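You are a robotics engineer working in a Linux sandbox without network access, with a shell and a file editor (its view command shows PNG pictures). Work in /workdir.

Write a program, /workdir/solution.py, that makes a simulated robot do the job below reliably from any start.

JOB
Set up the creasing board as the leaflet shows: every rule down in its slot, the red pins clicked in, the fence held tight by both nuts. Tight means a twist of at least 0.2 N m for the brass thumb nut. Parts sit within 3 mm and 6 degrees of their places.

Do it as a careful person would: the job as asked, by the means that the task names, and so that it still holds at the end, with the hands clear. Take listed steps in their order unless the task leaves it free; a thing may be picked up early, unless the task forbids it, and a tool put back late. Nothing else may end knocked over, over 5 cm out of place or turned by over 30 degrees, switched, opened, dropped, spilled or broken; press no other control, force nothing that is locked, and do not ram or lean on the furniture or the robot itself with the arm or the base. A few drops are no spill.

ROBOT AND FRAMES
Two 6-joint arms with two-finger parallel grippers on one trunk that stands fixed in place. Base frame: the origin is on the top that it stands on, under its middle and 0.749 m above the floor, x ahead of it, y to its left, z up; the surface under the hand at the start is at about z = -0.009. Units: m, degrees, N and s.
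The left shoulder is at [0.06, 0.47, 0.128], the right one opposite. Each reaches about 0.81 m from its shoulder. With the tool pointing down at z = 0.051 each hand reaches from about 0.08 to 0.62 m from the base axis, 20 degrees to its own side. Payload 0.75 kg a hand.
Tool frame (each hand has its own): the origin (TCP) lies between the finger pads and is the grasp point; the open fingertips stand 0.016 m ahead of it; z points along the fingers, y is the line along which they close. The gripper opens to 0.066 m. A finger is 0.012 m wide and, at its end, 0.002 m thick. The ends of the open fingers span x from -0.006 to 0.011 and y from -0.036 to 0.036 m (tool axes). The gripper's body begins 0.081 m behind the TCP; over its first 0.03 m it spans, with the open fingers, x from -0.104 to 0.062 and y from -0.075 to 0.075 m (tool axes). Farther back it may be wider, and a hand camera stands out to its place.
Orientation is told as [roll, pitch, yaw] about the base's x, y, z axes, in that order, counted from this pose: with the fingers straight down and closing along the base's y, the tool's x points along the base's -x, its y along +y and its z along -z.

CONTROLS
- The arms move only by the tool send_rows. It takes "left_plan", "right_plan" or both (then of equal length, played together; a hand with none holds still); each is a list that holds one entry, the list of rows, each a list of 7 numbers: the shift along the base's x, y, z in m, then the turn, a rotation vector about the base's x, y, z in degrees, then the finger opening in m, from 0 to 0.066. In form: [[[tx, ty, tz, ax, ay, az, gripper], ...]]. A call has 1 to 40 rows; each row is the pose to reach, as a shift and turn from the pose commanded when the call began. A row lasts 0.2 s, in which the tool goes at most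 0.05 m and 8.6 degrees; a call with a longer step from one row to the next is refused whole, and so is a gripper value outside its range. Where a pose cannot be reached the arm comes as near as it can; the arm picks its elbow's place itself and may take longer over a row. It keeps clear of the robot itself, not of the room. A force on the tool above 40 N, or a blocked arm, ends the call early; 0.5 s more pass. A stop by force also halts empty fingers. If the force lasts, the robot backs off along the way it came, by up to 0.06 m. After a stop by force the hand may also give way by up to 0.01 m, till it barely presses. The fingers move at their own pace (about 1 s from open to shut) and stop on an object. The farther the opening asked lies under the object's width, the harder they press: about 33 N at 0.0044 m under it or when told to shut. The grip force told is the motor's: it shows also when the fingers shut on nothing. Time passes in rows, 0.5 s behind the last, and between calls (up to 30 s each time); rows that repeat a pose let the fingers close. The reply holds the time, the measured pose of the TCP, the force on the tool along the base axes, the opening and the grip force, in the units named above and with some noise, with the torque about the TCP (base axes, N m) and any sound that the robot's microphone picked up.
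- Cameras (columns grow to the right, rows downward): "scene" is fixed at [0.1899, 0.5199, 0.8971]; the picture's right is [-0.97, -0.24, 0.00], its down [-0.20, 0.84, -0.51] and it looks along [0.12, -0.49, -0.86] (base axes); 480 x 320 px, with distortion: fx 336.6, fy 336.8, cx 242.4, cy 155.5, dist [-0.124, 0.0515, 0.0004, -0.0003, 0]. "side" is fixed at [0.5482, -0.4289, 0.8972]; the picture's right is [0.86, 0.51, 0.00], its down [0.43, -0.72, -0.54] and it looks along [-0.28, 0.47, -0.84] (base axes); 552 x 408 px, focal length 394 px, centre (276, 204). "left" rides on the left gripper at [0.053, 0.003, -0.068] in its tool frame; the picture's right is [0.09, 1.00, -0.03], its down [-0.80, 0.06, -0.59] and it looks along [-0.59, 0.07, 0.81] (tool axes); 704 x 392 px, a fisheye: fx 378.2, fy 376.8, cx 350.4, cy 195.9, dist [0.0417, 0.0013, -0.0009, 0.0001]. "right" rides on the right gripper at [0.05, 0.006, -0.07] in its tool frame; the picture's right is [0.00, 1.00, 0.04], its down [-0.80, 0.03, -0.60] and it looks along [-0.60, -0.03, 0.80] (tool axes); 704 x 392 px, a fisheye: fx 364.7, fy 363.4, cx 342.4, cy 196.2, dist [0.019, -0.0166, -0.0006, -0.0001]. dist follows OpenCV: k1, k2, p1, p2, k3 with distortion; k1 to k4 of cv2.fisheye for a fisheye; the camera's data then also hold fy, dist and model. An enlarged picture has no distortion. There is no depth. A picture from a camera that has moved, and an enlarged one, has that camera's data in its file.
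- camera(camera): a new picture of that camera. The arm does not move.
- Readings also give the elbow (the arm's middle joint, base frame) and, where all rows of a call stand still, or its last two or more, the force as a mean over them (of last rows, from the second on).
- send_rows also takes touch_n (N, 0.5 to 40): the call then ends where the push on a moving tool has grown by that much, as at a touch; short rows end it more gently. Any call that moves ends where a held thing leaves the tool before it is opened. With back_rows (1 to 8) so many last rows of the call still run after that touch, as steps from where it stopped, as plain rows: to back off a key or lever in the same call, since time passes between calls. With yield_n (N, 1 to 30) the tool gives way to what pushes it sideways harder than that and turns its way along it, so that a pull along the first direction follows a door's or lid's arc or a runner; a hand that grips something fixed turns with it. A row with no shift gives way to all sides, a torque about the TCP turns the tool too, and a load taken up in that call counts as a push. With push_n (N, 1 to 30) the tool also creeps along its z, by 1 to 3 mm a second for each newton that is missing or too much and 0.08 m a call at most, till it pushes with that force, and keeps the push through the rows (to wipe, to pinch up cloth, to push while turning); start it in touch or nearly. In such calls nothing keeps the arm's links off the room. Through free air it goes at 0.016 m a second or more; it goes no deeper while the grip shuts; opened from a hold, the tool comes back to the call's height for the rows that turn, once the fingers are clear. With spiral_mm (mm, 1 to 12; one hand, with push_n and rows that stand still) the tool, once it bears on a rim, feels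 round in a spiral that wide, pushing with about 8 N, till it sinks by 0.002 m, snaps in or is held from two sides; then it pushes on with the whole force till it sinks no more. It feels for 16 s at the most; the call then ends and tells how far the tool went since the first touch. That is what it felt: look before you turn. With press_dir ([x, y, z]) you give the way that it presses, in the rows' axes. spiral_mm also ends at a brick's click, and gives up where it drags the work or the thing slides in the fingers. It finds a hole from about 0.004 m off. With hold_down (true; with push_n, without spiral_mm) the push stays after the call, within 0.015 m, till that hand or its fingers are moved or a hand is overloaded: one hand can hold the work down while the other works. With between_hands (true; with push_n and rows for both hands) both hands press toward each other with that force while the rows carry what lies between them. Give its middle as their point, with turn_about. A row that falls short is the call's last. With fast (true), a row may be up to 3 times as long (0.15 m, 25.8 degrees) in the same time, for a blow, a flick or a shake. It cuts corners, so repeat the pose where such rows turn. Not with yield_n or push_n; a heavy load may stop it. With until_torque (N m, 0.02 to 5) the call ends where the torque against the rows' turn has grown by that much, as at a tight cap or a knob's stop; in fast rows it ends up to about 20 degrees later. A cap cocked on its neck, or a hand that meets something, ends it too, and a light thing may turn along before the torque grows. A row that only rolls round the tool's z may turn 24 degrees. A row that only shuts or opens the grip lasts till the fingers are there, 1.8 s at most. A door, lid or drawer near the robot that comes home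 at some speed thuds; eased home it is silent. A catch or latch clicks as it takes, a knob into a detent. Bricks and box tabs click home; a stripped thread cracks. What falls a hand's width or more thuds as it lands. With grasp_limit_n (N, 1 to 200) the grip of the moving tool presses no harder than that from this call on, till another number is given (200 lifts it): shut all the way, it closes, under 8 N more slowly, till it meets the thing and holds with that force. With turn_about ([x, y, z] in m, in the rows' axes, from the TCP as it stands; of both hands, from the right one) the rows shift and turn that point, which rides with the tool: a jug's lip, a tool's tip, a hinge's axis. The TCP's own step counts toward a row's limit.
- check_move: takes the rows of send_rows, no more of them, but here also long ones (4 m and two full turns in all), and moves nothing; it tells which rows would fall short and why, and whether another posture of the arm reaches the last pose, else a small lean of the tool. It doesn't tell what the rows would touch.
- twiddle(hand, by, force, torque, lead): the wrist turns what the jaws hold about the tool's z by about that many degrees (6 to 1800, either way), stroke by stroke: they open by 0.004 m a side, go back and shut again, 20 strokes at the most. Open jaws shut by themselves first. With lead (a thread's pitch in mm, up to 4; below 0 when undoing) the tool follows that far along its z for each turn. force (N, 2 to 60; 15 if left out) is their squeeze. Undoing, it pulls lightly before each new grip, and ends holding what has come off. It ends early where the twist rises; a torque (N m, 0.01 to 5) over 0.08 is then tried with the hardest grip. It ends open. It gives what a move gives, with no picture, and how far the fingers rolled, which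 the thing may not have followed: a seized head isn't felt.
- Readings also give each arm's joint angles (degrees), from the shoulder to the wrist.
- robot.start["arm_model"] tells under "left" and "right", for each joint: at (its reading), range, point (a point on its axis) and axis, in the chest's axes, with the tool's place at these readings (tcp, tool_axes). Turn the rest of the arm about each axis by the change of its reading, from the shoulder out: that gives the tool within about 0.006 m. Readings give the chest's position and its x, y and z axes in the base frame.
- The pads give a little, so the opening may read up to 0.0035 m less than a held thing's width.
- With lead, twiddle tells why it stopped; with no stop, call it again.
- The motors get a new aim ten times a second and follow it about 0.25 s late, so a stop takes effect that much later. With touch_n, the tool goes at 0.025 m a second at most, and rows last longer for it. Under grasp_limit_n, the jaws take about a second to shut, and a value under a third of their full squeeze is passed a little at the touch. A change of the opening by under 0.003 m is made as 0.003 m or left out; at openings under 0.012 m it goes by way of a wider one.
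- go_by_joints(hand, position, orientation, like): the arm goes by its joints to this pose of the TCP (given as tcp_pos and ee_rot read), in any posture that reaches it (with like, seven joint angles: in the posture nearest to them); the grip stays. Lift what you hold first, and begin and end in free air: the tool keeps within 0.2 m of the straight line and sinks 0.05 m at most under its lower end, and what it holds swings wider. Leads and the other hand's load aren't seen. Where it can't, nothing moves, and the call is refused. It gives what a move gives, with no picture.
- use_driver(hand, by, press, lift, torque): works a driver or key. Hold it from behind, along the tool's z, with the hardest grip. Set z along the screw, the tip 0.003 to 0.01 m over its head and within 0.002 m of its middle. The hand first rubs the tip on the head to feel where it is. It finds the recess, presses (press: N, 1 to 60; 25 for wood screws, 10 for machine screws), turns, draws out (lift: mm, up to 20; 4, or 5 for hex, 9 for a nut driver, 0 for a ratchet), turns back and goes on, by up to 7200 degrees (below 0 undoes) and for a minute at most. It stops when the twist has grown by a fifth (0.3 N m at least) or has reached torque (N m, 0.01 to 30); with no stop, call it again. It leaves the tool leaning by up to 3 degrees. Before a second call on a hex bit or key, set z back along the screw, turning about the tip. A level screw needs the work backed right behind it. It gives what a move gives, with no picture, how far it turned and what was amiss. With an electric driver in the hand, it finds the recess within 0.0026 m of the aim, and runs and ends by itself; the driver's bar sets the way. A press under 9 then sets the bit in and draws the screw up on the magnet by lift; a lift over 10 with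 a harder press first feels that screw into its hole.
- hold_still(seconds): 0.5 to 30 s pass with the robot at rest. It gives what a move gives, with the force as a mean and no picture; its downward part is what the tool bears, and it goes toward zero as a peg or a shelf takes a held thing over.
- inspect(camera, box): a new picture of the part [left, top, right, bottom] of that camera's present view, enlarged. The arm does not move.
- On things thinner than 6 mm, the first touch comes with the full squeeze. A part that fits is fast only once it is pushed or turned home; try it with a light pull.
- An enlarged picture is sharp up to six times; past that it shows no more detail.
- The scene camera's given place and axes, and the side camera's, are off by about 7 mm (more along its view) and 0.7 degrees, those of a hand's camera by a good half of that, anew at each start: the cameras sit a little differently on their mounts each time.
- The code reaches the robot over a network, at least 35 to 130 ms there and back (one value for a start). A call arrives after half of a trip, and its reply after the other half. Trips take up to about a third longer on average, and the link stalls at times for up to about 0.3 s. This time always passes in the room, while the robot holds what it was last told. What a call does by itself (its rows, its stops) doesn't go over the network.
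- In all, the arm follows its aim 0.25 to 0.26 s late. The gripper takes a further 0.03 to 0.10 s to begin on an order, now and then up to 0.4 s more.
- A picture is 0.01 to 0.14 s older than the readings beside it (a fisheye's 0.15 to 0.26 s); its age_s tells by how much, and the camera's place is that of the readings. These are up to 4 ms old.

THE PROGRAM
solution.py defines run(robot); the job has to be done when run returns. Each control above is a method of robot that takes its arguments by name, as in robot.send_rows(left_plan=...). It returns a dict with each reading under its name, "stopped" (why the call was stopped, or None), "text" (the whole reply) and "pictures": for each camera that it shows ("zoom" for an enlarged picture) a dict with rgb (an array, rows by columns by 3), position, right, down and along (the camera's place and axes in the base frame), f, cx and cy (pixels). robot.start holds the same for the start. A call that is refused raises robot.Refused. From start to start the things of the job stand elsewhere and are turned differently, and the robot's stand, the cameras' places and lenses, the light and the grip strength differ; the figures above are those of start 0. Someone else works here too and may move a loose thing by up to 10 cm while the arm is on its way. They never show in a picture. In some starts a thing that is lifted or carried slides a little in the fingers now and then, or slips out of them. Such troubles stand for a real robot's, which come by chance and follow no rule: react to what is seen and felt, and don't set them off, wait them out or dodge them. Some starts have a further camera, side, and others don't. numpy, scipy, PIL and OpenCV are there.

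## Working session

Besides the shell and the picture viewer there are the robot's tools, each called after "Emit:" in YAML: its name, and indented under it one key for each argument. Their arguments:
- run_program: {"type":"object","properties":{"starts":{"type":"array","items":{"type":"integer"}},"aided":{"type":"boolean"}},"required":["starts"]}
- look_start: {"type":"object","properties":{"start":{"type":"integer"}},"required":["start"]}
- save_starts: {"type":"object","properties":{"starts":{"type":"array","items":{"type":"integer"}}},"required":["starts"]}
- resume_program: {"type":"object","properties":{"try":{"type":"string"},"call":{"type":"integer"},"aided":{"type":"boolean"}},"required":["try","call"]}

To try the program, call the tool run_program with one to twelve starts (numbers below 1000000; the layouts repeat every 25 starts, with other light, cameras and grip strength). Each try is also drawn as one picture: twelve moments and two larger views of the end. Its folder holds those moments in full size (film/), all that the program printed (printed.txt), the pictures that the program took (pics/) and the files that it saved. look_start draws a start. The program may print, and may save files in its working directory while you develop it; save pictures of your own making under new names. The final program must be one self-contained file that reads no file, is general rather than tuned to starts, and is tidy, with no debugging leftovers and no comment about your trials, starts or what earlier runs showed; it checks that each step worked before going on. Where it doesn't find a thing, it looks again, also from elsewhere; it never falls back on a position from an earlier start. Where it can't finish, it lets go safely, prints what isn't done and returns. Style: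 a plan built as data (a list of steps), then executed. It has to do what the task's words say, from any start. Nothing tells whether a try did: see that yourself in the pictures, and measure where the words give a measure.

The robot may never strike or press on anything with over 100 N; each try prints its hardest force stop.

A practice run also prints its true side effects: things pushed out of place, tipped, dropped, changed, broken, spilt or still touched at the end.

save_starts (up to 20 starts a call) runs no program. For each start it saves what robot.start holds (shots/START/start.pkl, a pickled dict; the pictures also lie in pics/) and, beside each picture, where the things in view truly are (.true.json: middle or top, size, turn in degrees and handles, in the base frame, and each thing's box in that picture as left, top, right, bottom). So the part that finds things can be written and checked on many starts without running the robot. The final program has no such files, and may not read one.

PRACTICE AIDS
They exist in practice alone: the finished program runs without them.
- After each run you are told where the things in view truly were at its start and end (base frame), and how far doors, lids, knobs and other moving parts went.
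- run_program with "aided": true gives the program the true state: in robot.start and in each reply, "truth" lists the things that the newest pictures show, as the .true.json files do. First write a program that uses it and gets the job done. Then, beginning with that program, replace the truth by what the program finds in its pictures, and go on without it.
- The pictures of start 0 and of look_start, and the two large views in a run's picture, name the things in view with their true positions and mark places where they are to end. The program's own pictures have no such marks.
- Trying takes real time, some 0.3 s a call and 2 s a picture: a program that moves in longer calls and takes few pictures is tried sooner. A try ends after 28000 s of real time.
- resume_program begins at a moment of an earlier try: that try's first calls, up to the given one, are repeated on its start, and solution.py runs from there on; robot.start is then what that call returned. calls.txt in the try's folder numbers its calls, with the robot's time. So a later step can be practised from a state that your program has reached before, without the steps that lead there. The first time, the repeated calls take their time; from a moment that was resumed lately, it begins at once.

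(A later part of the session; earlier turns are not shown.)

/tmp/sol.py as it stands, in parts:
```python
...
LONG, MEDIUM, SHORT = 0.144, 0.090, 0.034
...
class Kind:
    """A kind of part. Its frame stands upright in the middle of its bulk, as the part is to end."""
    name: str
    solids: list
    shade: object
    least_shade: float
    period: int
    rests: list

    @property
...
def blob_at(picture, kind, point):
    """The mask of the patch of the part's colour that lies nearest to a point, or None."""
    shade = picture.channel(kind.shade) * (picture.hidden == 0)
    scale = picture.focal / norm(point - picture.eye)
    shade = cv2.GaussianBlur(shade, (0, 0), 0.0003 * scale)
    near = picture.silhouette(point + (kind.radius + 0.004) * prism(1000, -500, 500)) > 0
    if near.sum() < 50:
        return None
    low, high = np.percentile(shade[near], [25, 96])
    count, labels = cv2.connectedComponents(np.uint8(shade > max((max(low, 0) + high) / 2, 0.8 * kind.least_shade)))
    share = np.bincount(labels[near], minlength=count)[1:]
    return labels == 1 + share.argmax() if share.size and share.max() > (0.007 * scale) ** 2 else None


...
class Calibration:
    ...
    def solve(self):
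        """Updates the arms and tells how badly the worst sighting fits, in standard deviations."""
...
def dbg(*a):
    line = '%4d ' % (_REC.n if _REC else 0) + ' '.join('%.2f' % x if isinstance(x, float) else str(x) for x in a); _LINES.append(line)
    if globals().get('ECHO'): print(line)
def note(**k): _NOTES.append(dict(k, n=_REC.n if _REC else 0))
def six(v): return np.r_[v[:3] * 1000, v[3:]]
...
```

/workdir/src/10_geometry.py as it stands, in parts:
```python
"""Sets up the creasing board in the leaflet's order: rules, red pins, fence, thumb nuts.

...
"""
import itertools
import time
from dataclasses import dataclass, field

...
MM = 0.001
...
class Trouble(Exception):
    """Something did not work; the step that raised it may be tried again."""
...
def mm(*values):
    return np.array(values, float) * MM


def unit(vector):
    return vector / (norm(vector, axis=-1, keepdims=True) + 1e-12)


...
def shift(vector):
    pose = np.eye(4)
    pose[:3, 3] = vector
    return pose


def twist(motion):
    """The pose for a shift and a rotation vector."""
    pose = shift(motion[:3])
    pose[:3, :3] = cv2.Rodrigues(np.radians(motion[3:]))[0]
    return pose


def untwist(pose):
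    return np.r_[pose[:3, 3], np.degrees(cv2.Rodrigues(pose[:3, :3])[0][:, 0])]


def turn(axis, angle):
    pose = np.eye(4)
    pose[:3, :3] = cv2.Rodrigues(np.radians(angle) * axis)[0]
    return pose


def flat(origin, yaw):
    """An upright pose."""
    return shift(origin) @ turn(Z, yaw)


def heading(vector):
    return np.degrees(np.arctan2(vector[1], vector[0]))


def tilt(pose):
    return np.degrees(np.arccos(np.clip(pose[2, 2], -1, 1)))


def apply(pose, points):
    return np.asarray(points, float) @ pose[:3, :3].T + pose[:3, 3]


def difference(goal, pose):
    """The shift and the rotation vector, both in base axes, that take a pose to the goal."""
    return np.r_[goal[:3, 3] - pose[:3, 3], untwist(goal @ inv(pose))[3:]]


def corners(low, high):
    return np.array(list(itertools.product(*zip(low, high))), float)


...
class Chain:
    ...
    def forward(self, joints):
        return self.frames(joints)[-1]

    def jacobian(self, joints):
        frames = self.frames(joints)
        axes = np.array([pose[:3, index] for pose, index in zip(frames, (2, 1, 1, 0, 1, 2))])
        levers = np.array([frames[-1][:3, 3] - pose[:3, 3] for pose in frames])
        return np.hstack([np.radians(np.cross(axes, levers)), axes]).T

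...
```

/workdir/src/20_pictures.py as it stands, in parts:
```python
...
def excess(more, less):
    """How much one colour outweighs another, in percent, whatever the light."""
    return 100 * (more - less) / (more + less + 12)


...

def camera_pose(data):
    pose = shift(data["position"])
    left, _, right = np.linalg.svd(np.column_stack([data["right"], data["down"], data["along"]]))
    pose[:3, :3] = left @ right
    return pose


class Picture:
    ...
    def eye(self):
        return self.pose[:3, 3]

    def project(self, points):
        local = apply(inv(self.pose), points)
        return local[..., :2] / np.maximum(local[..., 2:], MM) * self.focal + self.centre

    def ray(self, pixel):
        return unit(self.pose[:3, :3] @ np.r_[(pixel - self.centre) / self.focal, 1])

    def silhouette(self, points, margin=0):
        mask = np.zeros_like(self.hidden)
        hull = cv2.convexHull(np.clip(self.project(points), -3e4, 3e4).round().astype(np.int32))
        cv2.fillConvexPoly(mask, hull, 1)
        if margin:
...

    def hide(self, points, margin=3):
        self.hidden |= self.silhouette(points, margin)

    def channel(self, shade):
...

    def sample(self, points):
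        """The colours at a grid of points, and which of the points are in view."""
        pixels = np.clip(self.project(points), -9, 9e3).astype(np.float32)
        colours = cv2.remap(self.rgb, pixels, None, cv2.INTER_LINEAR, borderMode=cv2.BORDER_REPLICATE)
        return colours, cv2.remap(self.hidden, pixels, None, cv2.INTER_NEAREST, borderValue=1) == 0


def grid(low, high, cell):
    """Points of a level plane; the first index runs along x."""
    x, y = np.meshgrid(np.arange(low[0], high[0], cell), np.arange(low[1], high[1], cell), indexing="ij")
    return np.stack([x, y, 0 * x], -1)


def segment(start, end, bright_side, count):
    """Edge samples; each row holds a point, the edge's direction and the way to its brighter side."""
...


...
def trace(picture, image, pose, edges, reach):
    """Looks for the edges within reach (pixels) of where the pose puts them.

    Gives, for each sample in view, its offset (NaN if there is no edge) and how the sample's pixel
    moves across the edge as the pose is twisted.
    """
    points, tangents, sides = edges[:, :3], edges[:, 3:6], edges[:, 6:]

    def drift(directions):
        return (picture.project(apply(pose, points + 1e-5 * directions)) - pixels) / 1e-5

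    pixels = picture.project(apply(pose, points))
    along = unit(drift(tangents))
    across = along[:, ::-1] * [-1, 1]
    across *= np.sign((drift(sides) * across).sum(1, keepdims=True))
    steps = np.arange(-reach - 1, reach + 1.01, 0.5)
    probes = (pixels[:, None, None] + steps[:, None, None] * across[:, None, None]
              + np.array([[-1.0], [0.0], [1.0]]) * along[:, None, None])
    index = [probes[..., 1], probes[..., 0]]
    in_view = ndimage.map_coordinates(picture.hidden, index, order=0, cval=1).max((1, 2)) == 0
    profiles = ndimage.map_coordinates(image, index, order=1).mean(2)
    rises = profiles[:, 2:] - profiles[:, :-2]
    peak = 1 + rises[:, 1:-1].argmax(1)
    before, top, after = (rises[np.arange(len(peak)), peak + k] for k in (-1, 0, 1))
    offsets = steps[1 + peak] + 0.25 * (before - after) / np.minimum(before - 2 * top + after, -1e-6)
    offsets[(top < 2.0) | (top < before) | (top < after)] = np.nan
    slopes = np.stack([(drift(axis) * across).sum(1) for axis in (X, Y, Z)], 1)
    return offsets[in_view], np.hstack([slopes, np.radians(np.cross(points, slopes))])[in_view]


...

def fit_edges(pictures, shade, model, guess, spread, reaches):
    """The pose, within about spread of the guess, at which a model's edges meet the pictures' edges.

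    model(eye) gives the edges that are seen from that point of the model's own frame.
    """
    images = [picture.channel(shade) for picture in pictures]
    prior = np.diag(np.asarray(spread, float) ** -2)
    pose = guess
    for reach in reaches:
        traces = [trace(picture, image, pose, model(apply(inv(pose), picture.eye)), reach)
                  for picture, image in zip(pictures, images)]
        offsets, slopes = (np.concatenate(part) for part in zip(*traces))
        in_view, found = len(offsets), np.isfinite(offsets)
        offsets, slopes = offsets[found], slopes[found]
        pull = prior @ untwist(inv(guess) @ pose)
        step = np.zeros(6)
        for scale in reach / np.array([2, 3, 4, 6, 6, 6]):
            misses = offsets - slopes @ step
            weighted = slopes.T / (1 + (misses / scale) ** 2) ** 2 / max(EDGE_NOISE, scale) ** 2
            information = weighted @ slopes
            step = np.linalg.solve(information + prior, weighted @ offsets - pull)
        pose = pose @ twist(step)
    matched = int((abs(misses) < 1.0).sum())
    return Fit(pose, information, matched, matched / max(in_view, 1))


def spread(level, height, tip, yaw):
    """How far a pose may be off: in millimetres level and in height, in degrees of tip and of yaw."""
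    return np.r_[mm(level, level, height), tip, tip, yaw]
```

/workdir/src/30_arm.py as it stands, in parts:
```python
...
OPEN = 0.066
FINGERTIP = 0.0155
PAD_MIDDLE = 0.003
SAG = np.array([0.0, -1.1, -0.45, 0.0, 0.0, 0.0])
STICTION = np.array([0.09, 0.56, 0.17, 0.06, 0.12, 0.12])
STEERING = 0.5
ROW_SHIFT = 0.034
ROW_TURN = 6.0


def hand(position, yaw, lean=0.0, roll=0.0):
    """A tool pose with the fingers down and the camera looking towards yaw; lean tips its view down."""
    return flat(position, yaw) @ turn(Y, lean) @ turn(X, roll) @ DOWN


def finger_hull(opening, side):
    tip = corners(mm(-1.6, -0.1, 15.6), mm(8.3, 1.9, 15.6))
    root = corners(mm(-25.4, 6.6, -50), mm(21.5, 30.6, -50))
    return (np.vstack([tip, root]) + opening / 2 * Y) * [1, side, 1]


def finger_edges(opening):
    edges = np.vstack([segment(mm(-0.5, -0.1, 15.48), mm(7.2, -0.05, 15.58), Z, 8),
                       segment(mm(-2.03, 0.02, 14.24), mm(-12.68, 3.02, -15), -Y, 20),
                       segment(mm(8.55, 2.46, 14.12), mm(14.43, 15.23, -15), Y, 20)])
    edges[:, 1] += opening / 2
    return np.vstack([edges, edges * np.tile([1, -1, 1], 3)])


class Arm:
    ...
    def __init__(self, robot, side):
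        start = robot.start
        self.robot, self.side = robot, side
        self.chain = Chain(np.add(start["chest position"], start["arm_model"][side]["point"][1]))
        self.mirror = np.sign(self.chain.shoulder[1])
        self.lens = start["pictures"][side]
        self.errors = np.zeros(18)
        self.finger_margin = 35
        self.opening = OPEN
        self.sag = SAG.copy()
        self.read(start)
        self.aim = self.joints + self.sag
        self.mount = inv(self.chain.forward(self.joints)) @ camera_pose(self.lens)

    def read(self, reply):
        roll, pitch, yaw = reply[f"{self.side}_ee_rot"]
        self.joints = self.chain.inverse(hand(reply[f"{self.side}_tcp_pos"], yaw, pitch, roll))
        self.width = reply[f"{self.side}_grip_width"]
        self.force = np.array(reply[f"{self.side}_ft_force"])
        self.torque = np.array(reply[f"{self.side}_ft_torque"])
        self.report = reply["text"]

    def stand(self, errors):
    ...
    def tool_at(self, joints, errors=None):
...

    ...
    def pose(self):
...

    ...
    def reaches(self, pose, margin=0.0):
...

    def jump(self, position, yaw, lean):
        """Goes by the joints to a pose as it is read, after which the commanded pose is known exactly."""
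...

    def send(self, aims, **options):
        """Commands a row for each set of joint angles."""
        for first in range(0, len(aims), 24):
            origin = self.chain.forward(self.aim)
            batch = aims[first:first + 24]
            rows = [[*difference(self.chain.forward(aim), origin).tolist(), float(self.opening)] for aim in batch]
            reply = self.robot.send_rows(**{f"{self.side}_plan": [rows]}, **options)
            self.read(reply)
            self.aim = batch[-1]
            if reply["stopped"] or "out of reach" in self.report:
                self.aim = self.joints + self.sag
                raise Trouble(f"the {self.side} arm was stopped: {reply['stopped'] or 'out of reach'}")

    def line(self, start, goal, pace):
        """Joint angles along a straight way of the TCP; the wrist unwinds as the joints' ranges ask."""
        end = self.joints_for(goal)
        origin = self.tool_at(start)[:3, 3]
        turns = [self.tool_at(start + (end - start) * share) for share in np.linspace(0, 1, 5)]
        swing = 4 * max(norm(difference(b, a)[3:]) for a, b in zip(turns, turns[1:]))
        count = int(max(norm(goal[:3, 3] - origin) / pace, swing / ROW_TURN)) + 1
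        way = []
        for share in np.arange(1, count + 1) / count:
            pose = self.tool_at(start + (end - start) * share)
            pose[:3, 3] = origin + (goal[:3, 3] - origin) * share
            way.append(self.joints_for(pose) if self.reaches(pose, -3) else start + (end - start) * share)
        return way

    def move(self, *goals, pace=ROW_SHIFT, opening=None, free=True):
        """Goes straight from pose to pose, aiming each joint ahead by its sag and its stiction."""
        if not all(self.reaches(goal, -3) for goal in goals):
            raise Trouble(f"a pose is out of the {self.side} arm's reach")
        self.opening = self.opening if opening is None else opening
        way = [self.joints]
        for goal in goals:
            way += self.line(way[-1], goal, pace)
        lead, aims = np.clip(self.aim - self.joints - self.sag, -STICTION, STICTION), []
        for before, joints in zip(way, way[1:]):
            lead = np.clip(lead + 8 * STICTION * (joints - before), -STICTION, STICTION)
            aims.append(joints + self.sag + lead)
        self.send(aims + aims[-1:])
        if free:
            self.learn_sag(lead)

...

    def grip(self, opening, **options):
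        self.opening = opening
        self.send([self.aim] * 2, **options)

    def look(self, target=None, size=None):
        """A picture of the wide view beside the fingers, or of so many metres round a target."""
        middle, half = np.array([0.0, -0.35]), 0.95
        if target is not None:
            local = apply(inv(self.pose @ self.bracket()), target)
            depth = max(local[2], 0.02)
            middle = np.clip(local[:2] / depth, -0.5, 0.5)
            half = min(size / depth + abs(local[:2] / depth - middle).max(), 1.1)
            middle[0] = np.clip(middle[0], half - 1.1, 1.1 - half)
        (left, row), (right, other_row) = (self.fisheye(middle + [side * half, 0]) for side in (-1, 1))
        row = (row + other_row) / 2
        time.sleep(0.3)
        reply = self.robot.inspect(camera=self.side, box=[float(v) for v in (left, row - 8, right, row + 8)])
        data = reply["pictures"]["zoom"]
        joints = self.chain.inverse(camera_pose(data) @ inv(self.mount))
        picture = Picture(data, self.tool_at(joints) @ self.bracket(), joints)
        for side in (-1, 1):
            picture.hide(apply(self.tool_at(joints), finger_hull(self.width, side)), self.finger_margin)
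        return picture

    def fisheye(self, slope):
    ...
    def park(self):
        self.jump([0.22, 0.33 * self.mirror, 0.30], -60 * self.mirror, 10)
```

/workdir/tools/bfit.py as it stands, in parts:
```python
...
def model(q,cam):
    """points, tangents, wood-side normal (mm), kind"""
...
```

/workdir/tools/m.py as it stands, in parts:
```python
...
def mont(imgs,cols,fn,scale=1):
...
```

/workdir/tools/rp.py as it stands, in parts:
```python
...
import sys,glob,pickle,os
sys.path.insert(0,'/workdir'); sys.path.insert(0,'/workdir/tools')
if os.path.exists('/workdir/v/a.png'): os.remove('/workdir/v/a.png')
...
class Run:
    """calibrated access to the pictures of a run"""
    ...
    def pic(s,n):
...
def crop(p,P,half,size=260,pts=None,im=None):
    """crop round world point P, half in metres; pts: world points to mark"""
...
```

View /workdir/v/a.png

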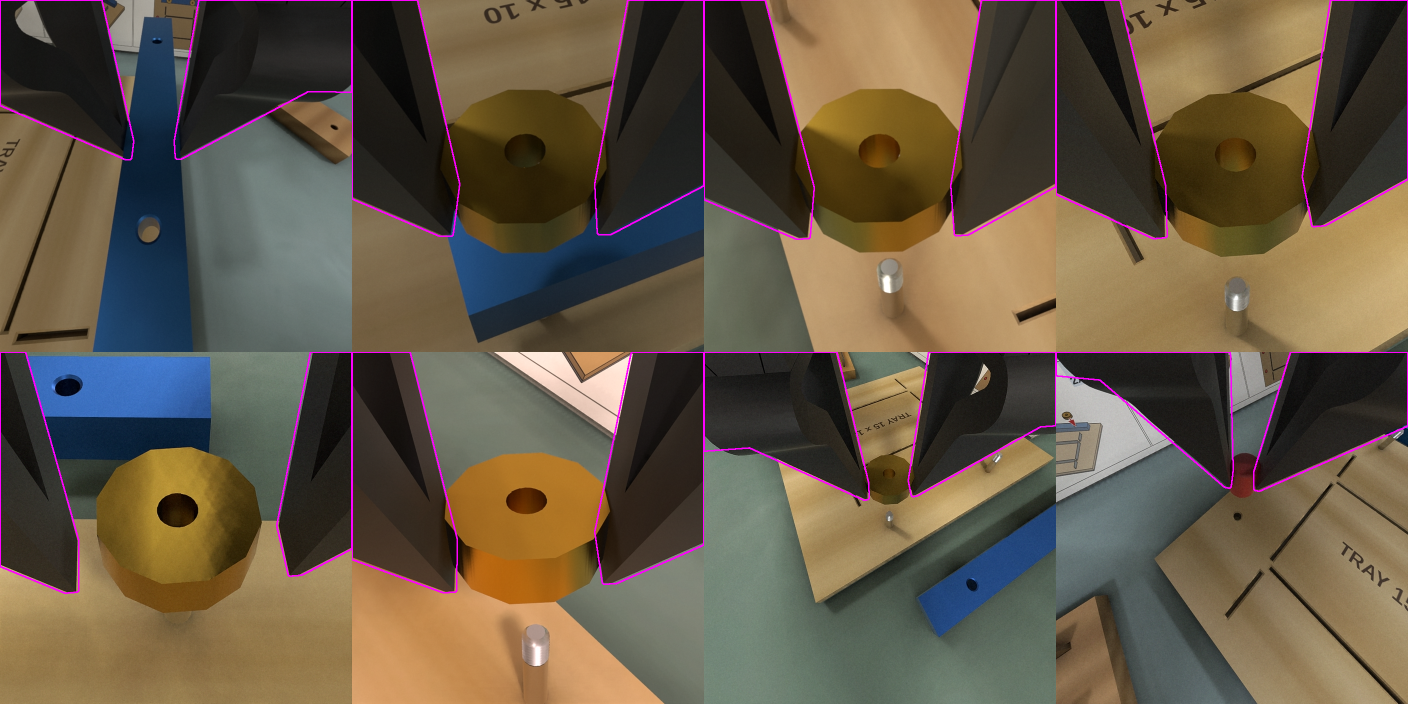

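```bash
cd /workdir && python3 - <<'E'
s=open('src/10_geometry.py').read()
s=s.replace("import itertools\n","import copy\nimport itertools\n").replace("from dataclasses import dataclass, field","from dataclasses import dataclass")
s=s.replace('''def heading(vector):''','''def lifted(pose, height):
    return shift(height * Z) @ pose


def heading(vector):''')
open('src/10_geometry.py','w').write(s)

s=open('src/20_pictures.py').read()
s=s.replace('''def camera_pose(data):''','''def steeliness(red, green, blue):
    return -excess(red, blue)


def any_colour(red, green, blue):
    return 16 * np.sqrt(np.dstack([red, green, blue]) + 8)


def chroma(red, green, blue):
    return np.dstack([excess(green, red), excess(red, blue)])


def camera_pose(data):''')
s=s.replace('''    def hide(self, points, margin=3):
        self.hidden |= self.silhouette(points, margin)
''','''    def without(self, solids, margin=3):
        """The same picture with these convex solids hidden as well."""
        picture = copy.copy(self)
        picture.hidden = np.max([self.hidden] + [self.silhouette(solid, margin) for solid in solids], 0)
        return picture
''')
a=s.index("    def sample(self"); b=s.index("def grid(")
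s=s[:a]+'''    def read(self, image, pixels):
        """An image's values at a grid of pixels, and which of the pixels are in view."""
        pixels = np.clip(pixels, -9, 9e3).astype(np.float32)
        values = cv2.remap(image, pixels, None, cv2.INTER_LINEAR, borderMode=cv2.BORDER_REPLICATE)
        return values, cv2.remap(self.hidden, pixels, None, cv2.INTER_NEAREST, borderValue=1) == 0

    def sample(self, points):
        return self.read(self.rgb, self.project(points))


'''+s[b:]
a=s.index("    index = [probes"); b=s.index("    peak = 1 +")
s=s[:a]+'''    values, seen = picture.read(image, probes.reshape(len(edges), -1, 2))
    in_view = seen.all(1)
    profiles = values.reshape(*probes.shape[:3], -1).mean(2)
    rises = profiles[:, 2:] - profiles[:, :-2]
    rises = rises[..., 0] if image.ndim == 2 else norm(rises, axis=2)
'''+s[b:]
s=s.replace('''def spread(level''','''def edge_map(picture):
    """For each pixel, the doubled direction of the edge there, of length 1 if the edge is distinct."""
    image = picture.channel(any_colour)
    dx, dy = (cv2.Sobel(image, cv2.CV_32F, *order) for order in ((1, 0), (0, 1)))
    strength = (dx * dx + dy * dy).sum(2)
    doubled = np.dstack([(dx * dx - dy * dy).sum(2), 2 * (dx * dy).sum(2)])
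    return doubled / (cv2.dilate(strength, np.ones((5, 5))) + 6 * np.median(strength))[..., None]


def likeliest(pictures, model, guess, leeway):
    """Samples poses round the guess, ever more narrowly, for the one whose edges the pictures show best."""
    random = np.random.default_rng(0)
    maps = [edge_map(picture) for picture in pictures]
    best = np.zeros((1, 6))
    for narrowing, blur in ((1.3, 4.0), (0.4, 2.5), (0.15, 1.5), (0.06, 1.0)):
        motions = best[random.integers(len(best), size=1200)] + narrowing * leeway * random.normal(size=(1200, 6))
        poses = guess @ np.array([twist(motion) for motion in motions])
        scores = 0
        for picture, directions in zip(pictures, maps):
            edges = model(apply(inv(guess @ twist(best[0])), picture.eye))
            pixels, ahead = (picture.project(points @ poses[:, :3, :3].transpose(0, 2, 1) + poses[:, None, :3, 3])
                             for points in (edges[:, :3], edges[:, :3] + 1e-4 * edges[:, 3:6]))
            u, v = np.moveaxis(unit(ahead - pixels), -1, 0)
            found, seen = picture.read(cv2.GaussianBlur(directions, (0, 0), blur), pixels)
            scores += blur * ((found[..., 0] * (v * v - u * u) - 2 * found[..., 1] * u * v) * seen).mean(1)
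        best = motions[np.argsort(0.004 * ((motions / leeway) ** 2).sum(1) - scores)[:25]]
    return guess @ twist(best[0])


def spread(level''')
s=s.replace("def fit_edges(pictures, shade, model, guess, spread, reaches):","def fit_edges(pictures, shade, model, guess, leeway, reaches, start=None):").replace("within about spread of","within about the leeway of").replace("np.asarray(spread, float)","leeway").replace("    pose = guess\n    for reach","    pose = guess if start is None else start\n    for reach")
open('src/20_pictures.py','w').write(s)

s=open('src/30_arm.py').read()
a=s.index("def finger_hull"); b=s.index("def finger_edges")
s=s[:a]+'''def finger_solids(opening):
    blade = np.vstack([corners(mm(-1.6, -0.1, 15.6), mm(8.3, 1.9, 15.6)), corners(mm(-25.4, 6.6, -50), mm(21.5, 30.6, -50))])
    carriage = corners(mm(-25, 8, -62), mm(19, 48, -40))
    return [(solid + opening / 2 * Y) * [1, side, 1] for solid in (blade, carriage) for side in (-1, 1)]


'''+s[b:]
s=s.replace('''        for side in (-1, 1):
            picture.hide(apply(self.tool_at(joints), finger_hull(self.width, side)), self.finger_margin)
        return picture
''','''        return picture.without([apply(self.tool_at(joints), solid) for solid in finger_solids(self.width)], self.finger_margin)
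''')
s=s.replace("FINGERTIP = 0.0155\nPAD_MIDDLE = 0.003\n","PAD = mm(3, 0, 10.5)\n").replace("ROW_TURN = 6.0","ROW_TURN = 6.5")
s=s.replace("        self.sag = SAG.copy()\n        self.read(start)","        self.sag, self.stiction = SAG, STICTION\n        self.load = None\n        self.parked = False\n        self.sounds = \"\"\n        self.read(start)")
s=s.replace('''        self.report = reply["text"]
''','''        self.sounds += reply.get("heard") or ""
''')
s=s.replace("        self.sag = SAG.copy()\n","        self.sag = SAG\n")
a=s.index("    def send(self"); b=s.index("    def line(self")
s=s[:a]+'''    def send(self, aims, **options):
        """Commands a row for each set of joint angles."""
        self.parked = False
        poses = [self.chain.forward(self.aim)]
        for before, aim in zip([self.aim] + aims, aims):
            step = difference(self.chain.forward(aim), poses[-1])
            count = int(max(norm(step[:3]) / 0.045, norm(step[3:]) / 8.2)) + 1
            poses += [self.chain.forward(before + (aim - before) * (n + 1) / count) for n in range(count)]
        for first in range(0, len(poses) - 1, 40):
            rows = [[*difference(pose, poses[first]).tolist(), float(self.opening)] for pose in poses[first + 1:first + 41]]
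            reply = self.robot.send_rows(**{f"{self.side}_plan": [rows]}, **options)
            self.read(reply)
            if reply["stopped"] or "out of reach" in reply["text"]:
                self.aim = self.joints
                raise Stopped(f"the {self.side} arm: {reply['stopped'] or 'out of reach'}")
        self.aim = aims[-1]

'''+s[b:]
a=s.index("    def move(self"); b=s.index("    def grip(self")
s=s[:a]+'''    def move(self, *goals, pace=ROW_SHIFT, free=True, **options):
        """Goes straight from pose to pose, aiming each joint ahead by its sag and its stiction."""
        if not all(self.reaches(goal, -5) for goal in goals):
            raise Trouble(f"a pose is out of the {self.side} arm's reach")
        way = [self.joints]
        for goal in goals:
            way += self.line(way[-1], goal, pace)
        band = self.stiction
        lead, aims = np.clip(self.aim - self.joints - self.sag, -band, band), []
        for before, joints in zip(way, way[1:]):
            lead = np.clip(lead + 8 * band * (joints - before), -band, band)
            aims.append(joints + self.sag + lead)
        self.send(aims + aims[-1:], **options)
        if free:
            lag = self.aim - self.joints
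            self.sag = np.where(abs(lead) >= band, lag - lead, np.clip(self.sag, lag - band, lag + band))

    def measure_stiction(self):
        """Swings all joints to and fro, and sees by how much they trail their aims."""
        middle, lags = self.aim, []
        for sign in (1, -1, 1, -1):
            self.send([middle + sign * swing for swing in (0.0, 1.0, 2.0, 2.5)])
            lags.append(sign * (self.aim - self.joints))
        self.stiction = np.clip(np.mean(lags, 0), STICTION / 2, 3 * STICTION)
        dbg('stiction', self.side, np.mean(lags, 0))

    def creep(self, goal, way=-Z, push=TOUCH, stride=0.003):
        """Goes on along the way to the goal in short steps, each of which steers back onto the line.

        It ends early where the tool is held up and pushes that hard, and tells how far is left.
        """
        owed = 0.0
        trail = []  #dev
        for _ in range(60):
            miss = difference(goal, self.pose)
            left = miss[:3] @ way
            trail.append(np.r_[six(miss), self.force, owed * 1000])  #dev
            if left < 0.0007 or owed > 0.03 or (owed > 0.0015 and -self.force @ way > push):
                break
            step = min(stride, left)
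            motion = STEERING * miss + np.r_[(step - STEERING * left) * way, 0, 0, 0]
            self.send([self.aim + np.linalg.solve(self.chain.jacobian(self.joints), motion)])
            owed = max(0.0, owed + step - left + difference(goal, self.pose)[:3] @ way)
        note(trail=np.array(trail), goal=goal, side=self.side)
        dbg('   creep', len(trail), six(miss), 'owed', owed * 1000, self.force)
        return left

'''+s[b:]
s=s.replace("STEERING = 0.5\n","STEERING = 0.5\nTOUCH = 7.0\n")
s=s.replace('''        self.jump([0.22, 0.33 * self.mirror, 0.30], -60 * self.mirror, 10)
''','''        self.jump(PARKING * [1, self.mirror, 1], -20 * self.mirror, 5)
        self.parked = True
''').replace("STEERING = 0.5\n","PARKING = np.array([0.27, 0.40, 0.28])\nSTEERING = 0.5\n")
s=s.replace("def hand(position",'''class Stopped(Trouble):
    """The robot ended a move early."""


def hand(position''')
s=s.replace("    def grip(self, opening, **options):\n        self.opening = opening\n        self.send([self.aim] * 2, **options)","    def grip(self, opening):\n        self.opening = opening\n        self.send([self.aim] * 2)")
open('src/30_arm.py','w').write(s)
E
cat > src/45_parts.py <<'E'
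# --------------------------------------------------------------------------------- the loose parts

UPRIGHT, ON_SIDE, ON_HEAD = np.eye(4), turn(X, 90), turn(X, 180)


def polygon(radius, z, sides=16, x=0):
    """The corners of a level, regular polygon with a side towards y; measures in millimetres."""
    angles = (np.arange(sides) + 0.5) * 2 * np.pi / sides
    return MM * np.c_[x + radius * np.sin(angles), radius * np.cos(angles), np.full(sides, z)]


def rectangle(half_x, half_y, z):
    return np.array([mm(x * half_x, y * half_y, z) for x, y in ((1, 1), (-1, 1), (-1, -1), (1, -1))])


def loop_edges(loop):
    return np.vstack([segment(start, end, unit(loop.mean(0) - (start + end) / 2), int(np.sqrt(norm(end - start) / 0.0007)))
                      for start, end in zip(loop, np.roll(loop, -1, 0))])


@dataclass(eq=False)
class Hold:
    """A way to hold a part: the tool's pose in the part's frame, and how awkward that is.

    A hold from the side cannot set the part in its place; it names where the other hand takes over.
    """
    tool: np.ndarray
    width: float
    cost: float
    handover: np.ndarray = None


def holds(pads, width, leans, cost=0.0, handover=None):
    """The holds that have the middle of the finger pads at this pose and lean about the closing line."""
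    return [Hold(pads @ turn(Y, lean) @ shift(-PAD), width * MM, cost, handover) for lean in leans]


@dataclass(eq=False)
class Kind:
    """A kind of part. Its frame stands upright in the middle of its bulk, as the part is to end."""
    name: str
    solids: list
    rims: list
    shade: object
    least_shade: float
    period: int
    flips: list
    holds: list

    def __post_init__(self):
        self.radius = norm(np.vstack(self.solids), axis=1).max()
        self.top = self.rims[0][0, 2]
        self.symmetries = [turn(Z, yaw) @ flip for flip in self.flips for yaw in range(0, 360, self.period)]

    def at(self, pose):
        return [apply(pose, solid) for solid in self.solids]

    def edges(self, eye):
        """The silhouette, and the rims of the end face that is turned to the eye."""
        ahead = unit(-eye)
        axes = np.linalg.svd(ahead[None])[2][1:]

        def flatten(points):
            return np.float32(1000 * (points - eye) @ axes.T / ((points - eye) @ ahead)[:, None])

        loops = [solid[cv2.convexHull(flatten(solid), returnPoints=False)[:, 0]] for solid in self.solids]
        edges = np.vstack([loop_edges(loop) for loop in loops])
        inside = [[cv2.pointPolygonTest(hull, point, True) for point in flatten(edges[:, :3])] for hull in map(flatten, loops)]
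        rims = [loop_edges(rim) for rim in self.rims if (eye[2] - rim[0, 2]) * np.sign(rim[0, 2]) > 0.2 * norm(eye)]
        return np.vstack([edges[np.max(inside, 0) < 0.1]] + rims)

    def top_edges(self, eye):
        """The edges that still show when the lower half is sunk in a slot or hole."""
        edges = self.edges(eye)
        return edges[edges[:, 2] * np.sign(eye[2]) > 0]

    def mask(self, picture, pose):
        return np.any([picture.silhouette(solid) for solid in self.at(pose)], 0) & (picture.hidden == 0)


LEANS = (0, -8, 8, -15, 15, -22, 22, -30, 30)
SLIGHT_LEANS = (0, -10, 10)


def rule_kind(name, length):
    rims = [rectangle(length / 2 / MM, 1, z) for z in (12, -12)]
    ways = holds(hand(mm(0, 0, 6.5), 0), 2, LEANS)
    for yaw in (0, 180):
        ways += holds(ON_SIDE @ hand(mm(-10, 0, 4), yaw), 24, [0], 30, mm(9, 0, 6.5))
    return Kind(name, [np.vstack(rims)], rims, steeliness, 0, 180, [UPRIGHT, ON_HEAD], ways)


def pin_kind():
    rims = [polygon(7, 10), polygon(7, -10)]
    shank = np.vstack([polygon(3, -10, 8), polygon(3, -18, 8), polygon(1.8, -20, 8)])
    ways = holds(hand(mm(0, 0, 3.5), 0), 14, LEANS)
    for yaw in (0, 180):
        ways += holds(shift(mm(0, 0, -5)) @ turn(Y, 90) @ hand(mm(0, 0, 0), yaw), 14, SLIGHT_LEANS, 30, mm(0, 0, 3.5))
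    return Kind("red pin", [np.vstack(rims), shank], rims, redness, 20, 15, [UPRIGHT], ways)


def nut_kind():
    rims = [polygon(radius, z, 12) for radius in (13.5, 3.35) for z in (7, -7)]
    ways = holds(hand(mm(-3, 0, 0.5), 0), 26, LEANS)
    for yaw in (0, 180):
        ways += holds(shift(mm(0, 0, -3)) @ turn(Y, 90) @ hand(mm(0, 0, 0), yaw), 26, [0], 30, mm(0, 0, 0.5))
    return Kind("thumb nut", [np.vstack(rims[:2])], rims, brassiness, 30, 30, [UPRIGHT, ON_HEAD], ways)


def fence_kind():
    rims = [rectangle(100, 12, z) for z in (9, -9)] + [polygon(4.4, z, 12, x) for x in (-60, 60) for z in (9, -9)]
    ways = [way for x in (0, -20, 20, -40, 40) for way in holds(hand(mm(x, 0, 1), 0), 24, LEANS, abs(x))]
    for yaw in (0, 180):
        ways += holds(ON_SIDE @ hand(mm(-12, 0, 3), yaw), 18, SLIGHT_LEANS, 30, mm(12, 0, 1))
    return Kind("fence", [np.vstack(rims[:2])], rims, blueness, 17, 180, [UPRIGHT, ON_HEAD], ways)


RULES = {LONG: rule_kind("long rule", LONG), MEDIUM: rule_kind("medium rule", MEDIUM), SHORT: rule_kind("short rule", SHORT)}
PIN, NUT, FENCE = pin_kind(), nut_kind(), fence_kind()


def fit_part(pictures, model, guess, leeway):
    start = likeliest(pictures, model, guess, leeway)
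    return fit_edges(pictures, any_colour, model, guess, leeway, (5, 4, 4), start)


def blob_at(picture, kind, point):
    """The mask of the patch of the part's colour that lies nearest to a point, or None."""
    shade = picture.channel(kind.shade) * (picture.hidden == 0)
    scale = picture.focal / norm(point - picture.eye)
    shade = cv2.GaussianBlur(shade, (0, 0), 0.0003 * scale)
    near = picture.silhouette(point + polygon(kind.radius / MM + 8, 0)) > 0
    if near.sum() < 50:
        return None
    low, high = np.percentile(shade[near], [25, 96])
    count, labels = cv2.connectedComponents(np.uint8(shade > max((max(low, 0) + high) / 2, 0.8 * kind.least_shade)))
    share = np.bincount(labels[near], minlength=count)[1:]
    return labels == 1 + share.argmax() if share.size and share.max() > (0.007 * scale) ** 2 else None


def middle_of(pictures, masks):
    """The point at which the lines of sight through the masks' middles come nearest."""
    rays = [picture.ray(np.argwhere(mask).mean(0)[::-1]) for picture, mask in zip(pictures, masks)]
    across = [np.eye(3) - np.outer(ray, ray) for ray in rays]
    return np.linalg.solve(sum(across), sum(plane @ picture.eye for plane, picture in zip(across, pictures)))


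def pose_from_stereo(pictures, kind, point):
    """The pose of the coloured part that two pictures show near a point, or None."""
    blobs = [blob_at(picture, kind, point) for picture in pictures]
    if any(blob is None for blob in blobs):
        return None

    def overlap(pose):
        masks = [kind.mask(picture, pose) for picture in pictures]
        return np.mean([np.count_nonzero(mask & blob) / np.count_nonzero(mask | blob) for mask, blob in zip(masks, blobs)])

    middle, fits = middle_of(pictures, blobs), []
    for rest, period in ((UPRIGHT, kind.period), (ON_SIDE, 360 // len(kind.flips))):
        guess = max((flat(middle, yaw) @ rest for yaw in range(0, period, 6)), key=overlap)
        for _ in range(4):
            masks = [kind.mask(picture, guess) for picture in pictures]
            if all(mask.any() for mask in masks):
                guess = shift(middle - middle_of(pictures, masks)) @ guess
        swing = np.degrees(0.003 / kind.radius)
        fits.append(fit_part(pictures, kind.edges, guess, spread(1.5, 1.5, min(swing, 3), swing)))
    scores = [overlap(fit.pose) + fit.support for fit in fits]
    best = fits[np.argmax(scores)]
    dbg('stereo', kind.name, np.array(scores), best.support, best.pose[:3, 3] * 1000, 'tilt', tilt(best.pose))
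    return best.pose if max(scores) > 1.3 else None
E
cat > /tmp/g.py <<'E'
import sys; sys.path.insert(0,'/workdir/tools')
from rp import *
ims=[]
for s in(10,17,19):
    U=Run(f'017_start{s}'); N=[n for n in U.N if 't' in n]; print('table',U.table*1000)
    for n,m in zip(N[::2],N[1::2]):
        ps=[U.pic(n['n']),U.pic(m['n'])]; P=np.array(n['t']['centre']); kind={'bar':FENCE,'pin':PIN,'nut':NUT}[n['t']['name'][-3:]]; t=time.time()
        T=pose_from_stereo(ps,kind,P)
print(time.time()-t)
for r,n,k,lean in(('018_start3',166,NUT,0),('018_start13',139,NUT,0),('019_start19',96,NUT,0),('019_start1',80,NUT,3),('018_start3',88,PIN,0),('018_start19',87,PIN,0)):
    U=Run(r); p=U.pic(n); a=U.arm; g=a.pose@inv(k.holds[lean].tool)
    for d in((0,0,0),(3,2,5),(-3,3,-6),(2,-4,0)):
        f=fit_part([p],k.edges,g@twist(np.r_[mm(d[0],0,d[1]),0,d[2],0]),np.r_[mm(2,.3,2),1,4,1.5]); print(k.name,round(f.support,2),six(untwist(inv(g)@f.pose)))
    ims.append(crop(p,g[:3,3],0.025,400,pts=apply(f.pose,k.edges(apply(inv(f.pose),p.eye))[:,:3])))
mont(ims,3,'/workdir/v/a.png')
E
python3 /tmp/g.py
```

```text
table -1.9674190891371366
   0 stereo fence [1.66 1.27] 0.70 [ 372.   -167.2     6.32] tilt 0.31
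   0 stereo red pin [0.87 1.51] 0.57 [ 347.85 -277.25    5.84] tilt 87.87
   0 stereo thumb nut [1.62 1.13] 0.73 [ 216.26 -201.99    5.89] tilt 1.79
   0 stereo red pin [0.79 1.37] 0.46 [ 479.64 -265.24    3.32] tilt 90.60
   0 stereo thumb nut [1.38 1.09] 0.52 [ 277.9  -248.33    6.03] tilt 1.05
table -8.42400385344652
   0 stereo fence [1.65 1.32] 0.70 [328.1  -36.87   0.93] tilt 0.88
   0 stereo red pin [0.78 1.52] 0.58 [ 327.55 -138.15   -2.39] tilt 91.86
   0 stereo thumb nut [1.41 1.13] 0.53 [202.62 -93.11  -0.96] tilt 3.44
   0 stereo red pin [0.85 1.6 ] 0.66 [ 457.13 -105.04   -2.13] tilt 90.79
   0 stereo thumb nut [1.59 1.09] 0.73 [ 222.19 -214.8    -0.95] tilt 1.09
table -3.696434289873939
   0 stereo fence [1.81 1.11] 0.89 [397.69 -42.48   4.97] tilt 0.18
   0 stereo red pin [0.89 1.61] 0.69 [ 337.71 -215.56    3.17] tilt 90.66
   0 stereo thumb nut [1.67 1.08] 0.78 [ 112.67 -126.38    3.7 ] tilt 0.59
   0 stereo red pin [1.55 0.85] 0.62 [ 384.46 -132.74   23.27] tilt 1.15
   0 stereo thumb nut [1.48 1.15] 0.59 [ 375.01 -259.27    3.3 ] tilt 2.15
0.5592331886291504
thumb nut 0.69 [-0.05  0.11  1.45 -0.25  0.45 -0.14]
thumb nut 0.71 [-0.06  0.11  1.47 -0.25  0.48 -0.1 ]
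thumb nut 0.72 [-0.1   0.11  1.52 -0.26  0.54 -0.11]
thumb nut 0.69 [-0.    0.11  1.4  -0.27  0.37 -0.11]
thumb nut 0.69 [ 0.08 -0.1   1.14  0.06  0.08 -0.08]
thumb nut 0.71 [ 0.06 -0.1   1.16  0.07  0.11 -0.05]
thumb nut 0.74 [ 0.03 -0.1   1.19  0.08  0.15 -0.05]
thumb nut 0.69 [ 0.15 -0.1   1.06  0.06 -0.03 -0.08]
thumb nut 0.65 [-0.37  0.36  0.04  0.26  0.19 -0.  ]
thumb nut 0.65 [-0.41  0.37  0.09  0.27  0.26 -0.06]
thumb nut 0.65 [-0.48  0.37  0.17  0.28  0.35 -0.06]
thumb nut 0.47 [ 3.21  0.   -3.81 -0.3   3.03  0.31]
thumb nut 0.82 [ 0.4  -0.29  0.23 -0.04  0.86 -0.41]
thumb nut 0.82 [ 0.38 -0.29  0.25 -0.03  0.88 -0.4 ]
thumb nut 0.82 [ 0.36 -0.29  0.27 -0.03  0.9  -0.38]
thumb nut 0.82 [ 0.43 -0.29  0.21 -0.04  0.84 -0.42]
red pin 0.86 [ 1.04 -0.02 -1.29 -0.22  1.64 -0.  ]
red pin 0.86 [ 1.01 -0.03 -1.28 -0.42  1.72  0.02]
red pin 0.86 [-1.17  0.23  1.72 -0.77 -3.64 -0.04]
red pin 0.86 [ 1.09 -0.02 -1.37 -0.2   1.65 -0.  ]
red pin 0.67 [ 0.67 -0.22  0.27  0.4  -0.53  0.  ]
red pin 0.63 [ 2.27 -0.23 -2.39  0.1   3.84 -0.01]
red pin 0.67 [ 0.16 -0.24  1.12  0.23 -1.78  0.01]
red pin 0.63 [ 2.3  -0.22 -2.44  0.13  3.85  0.  ]
```

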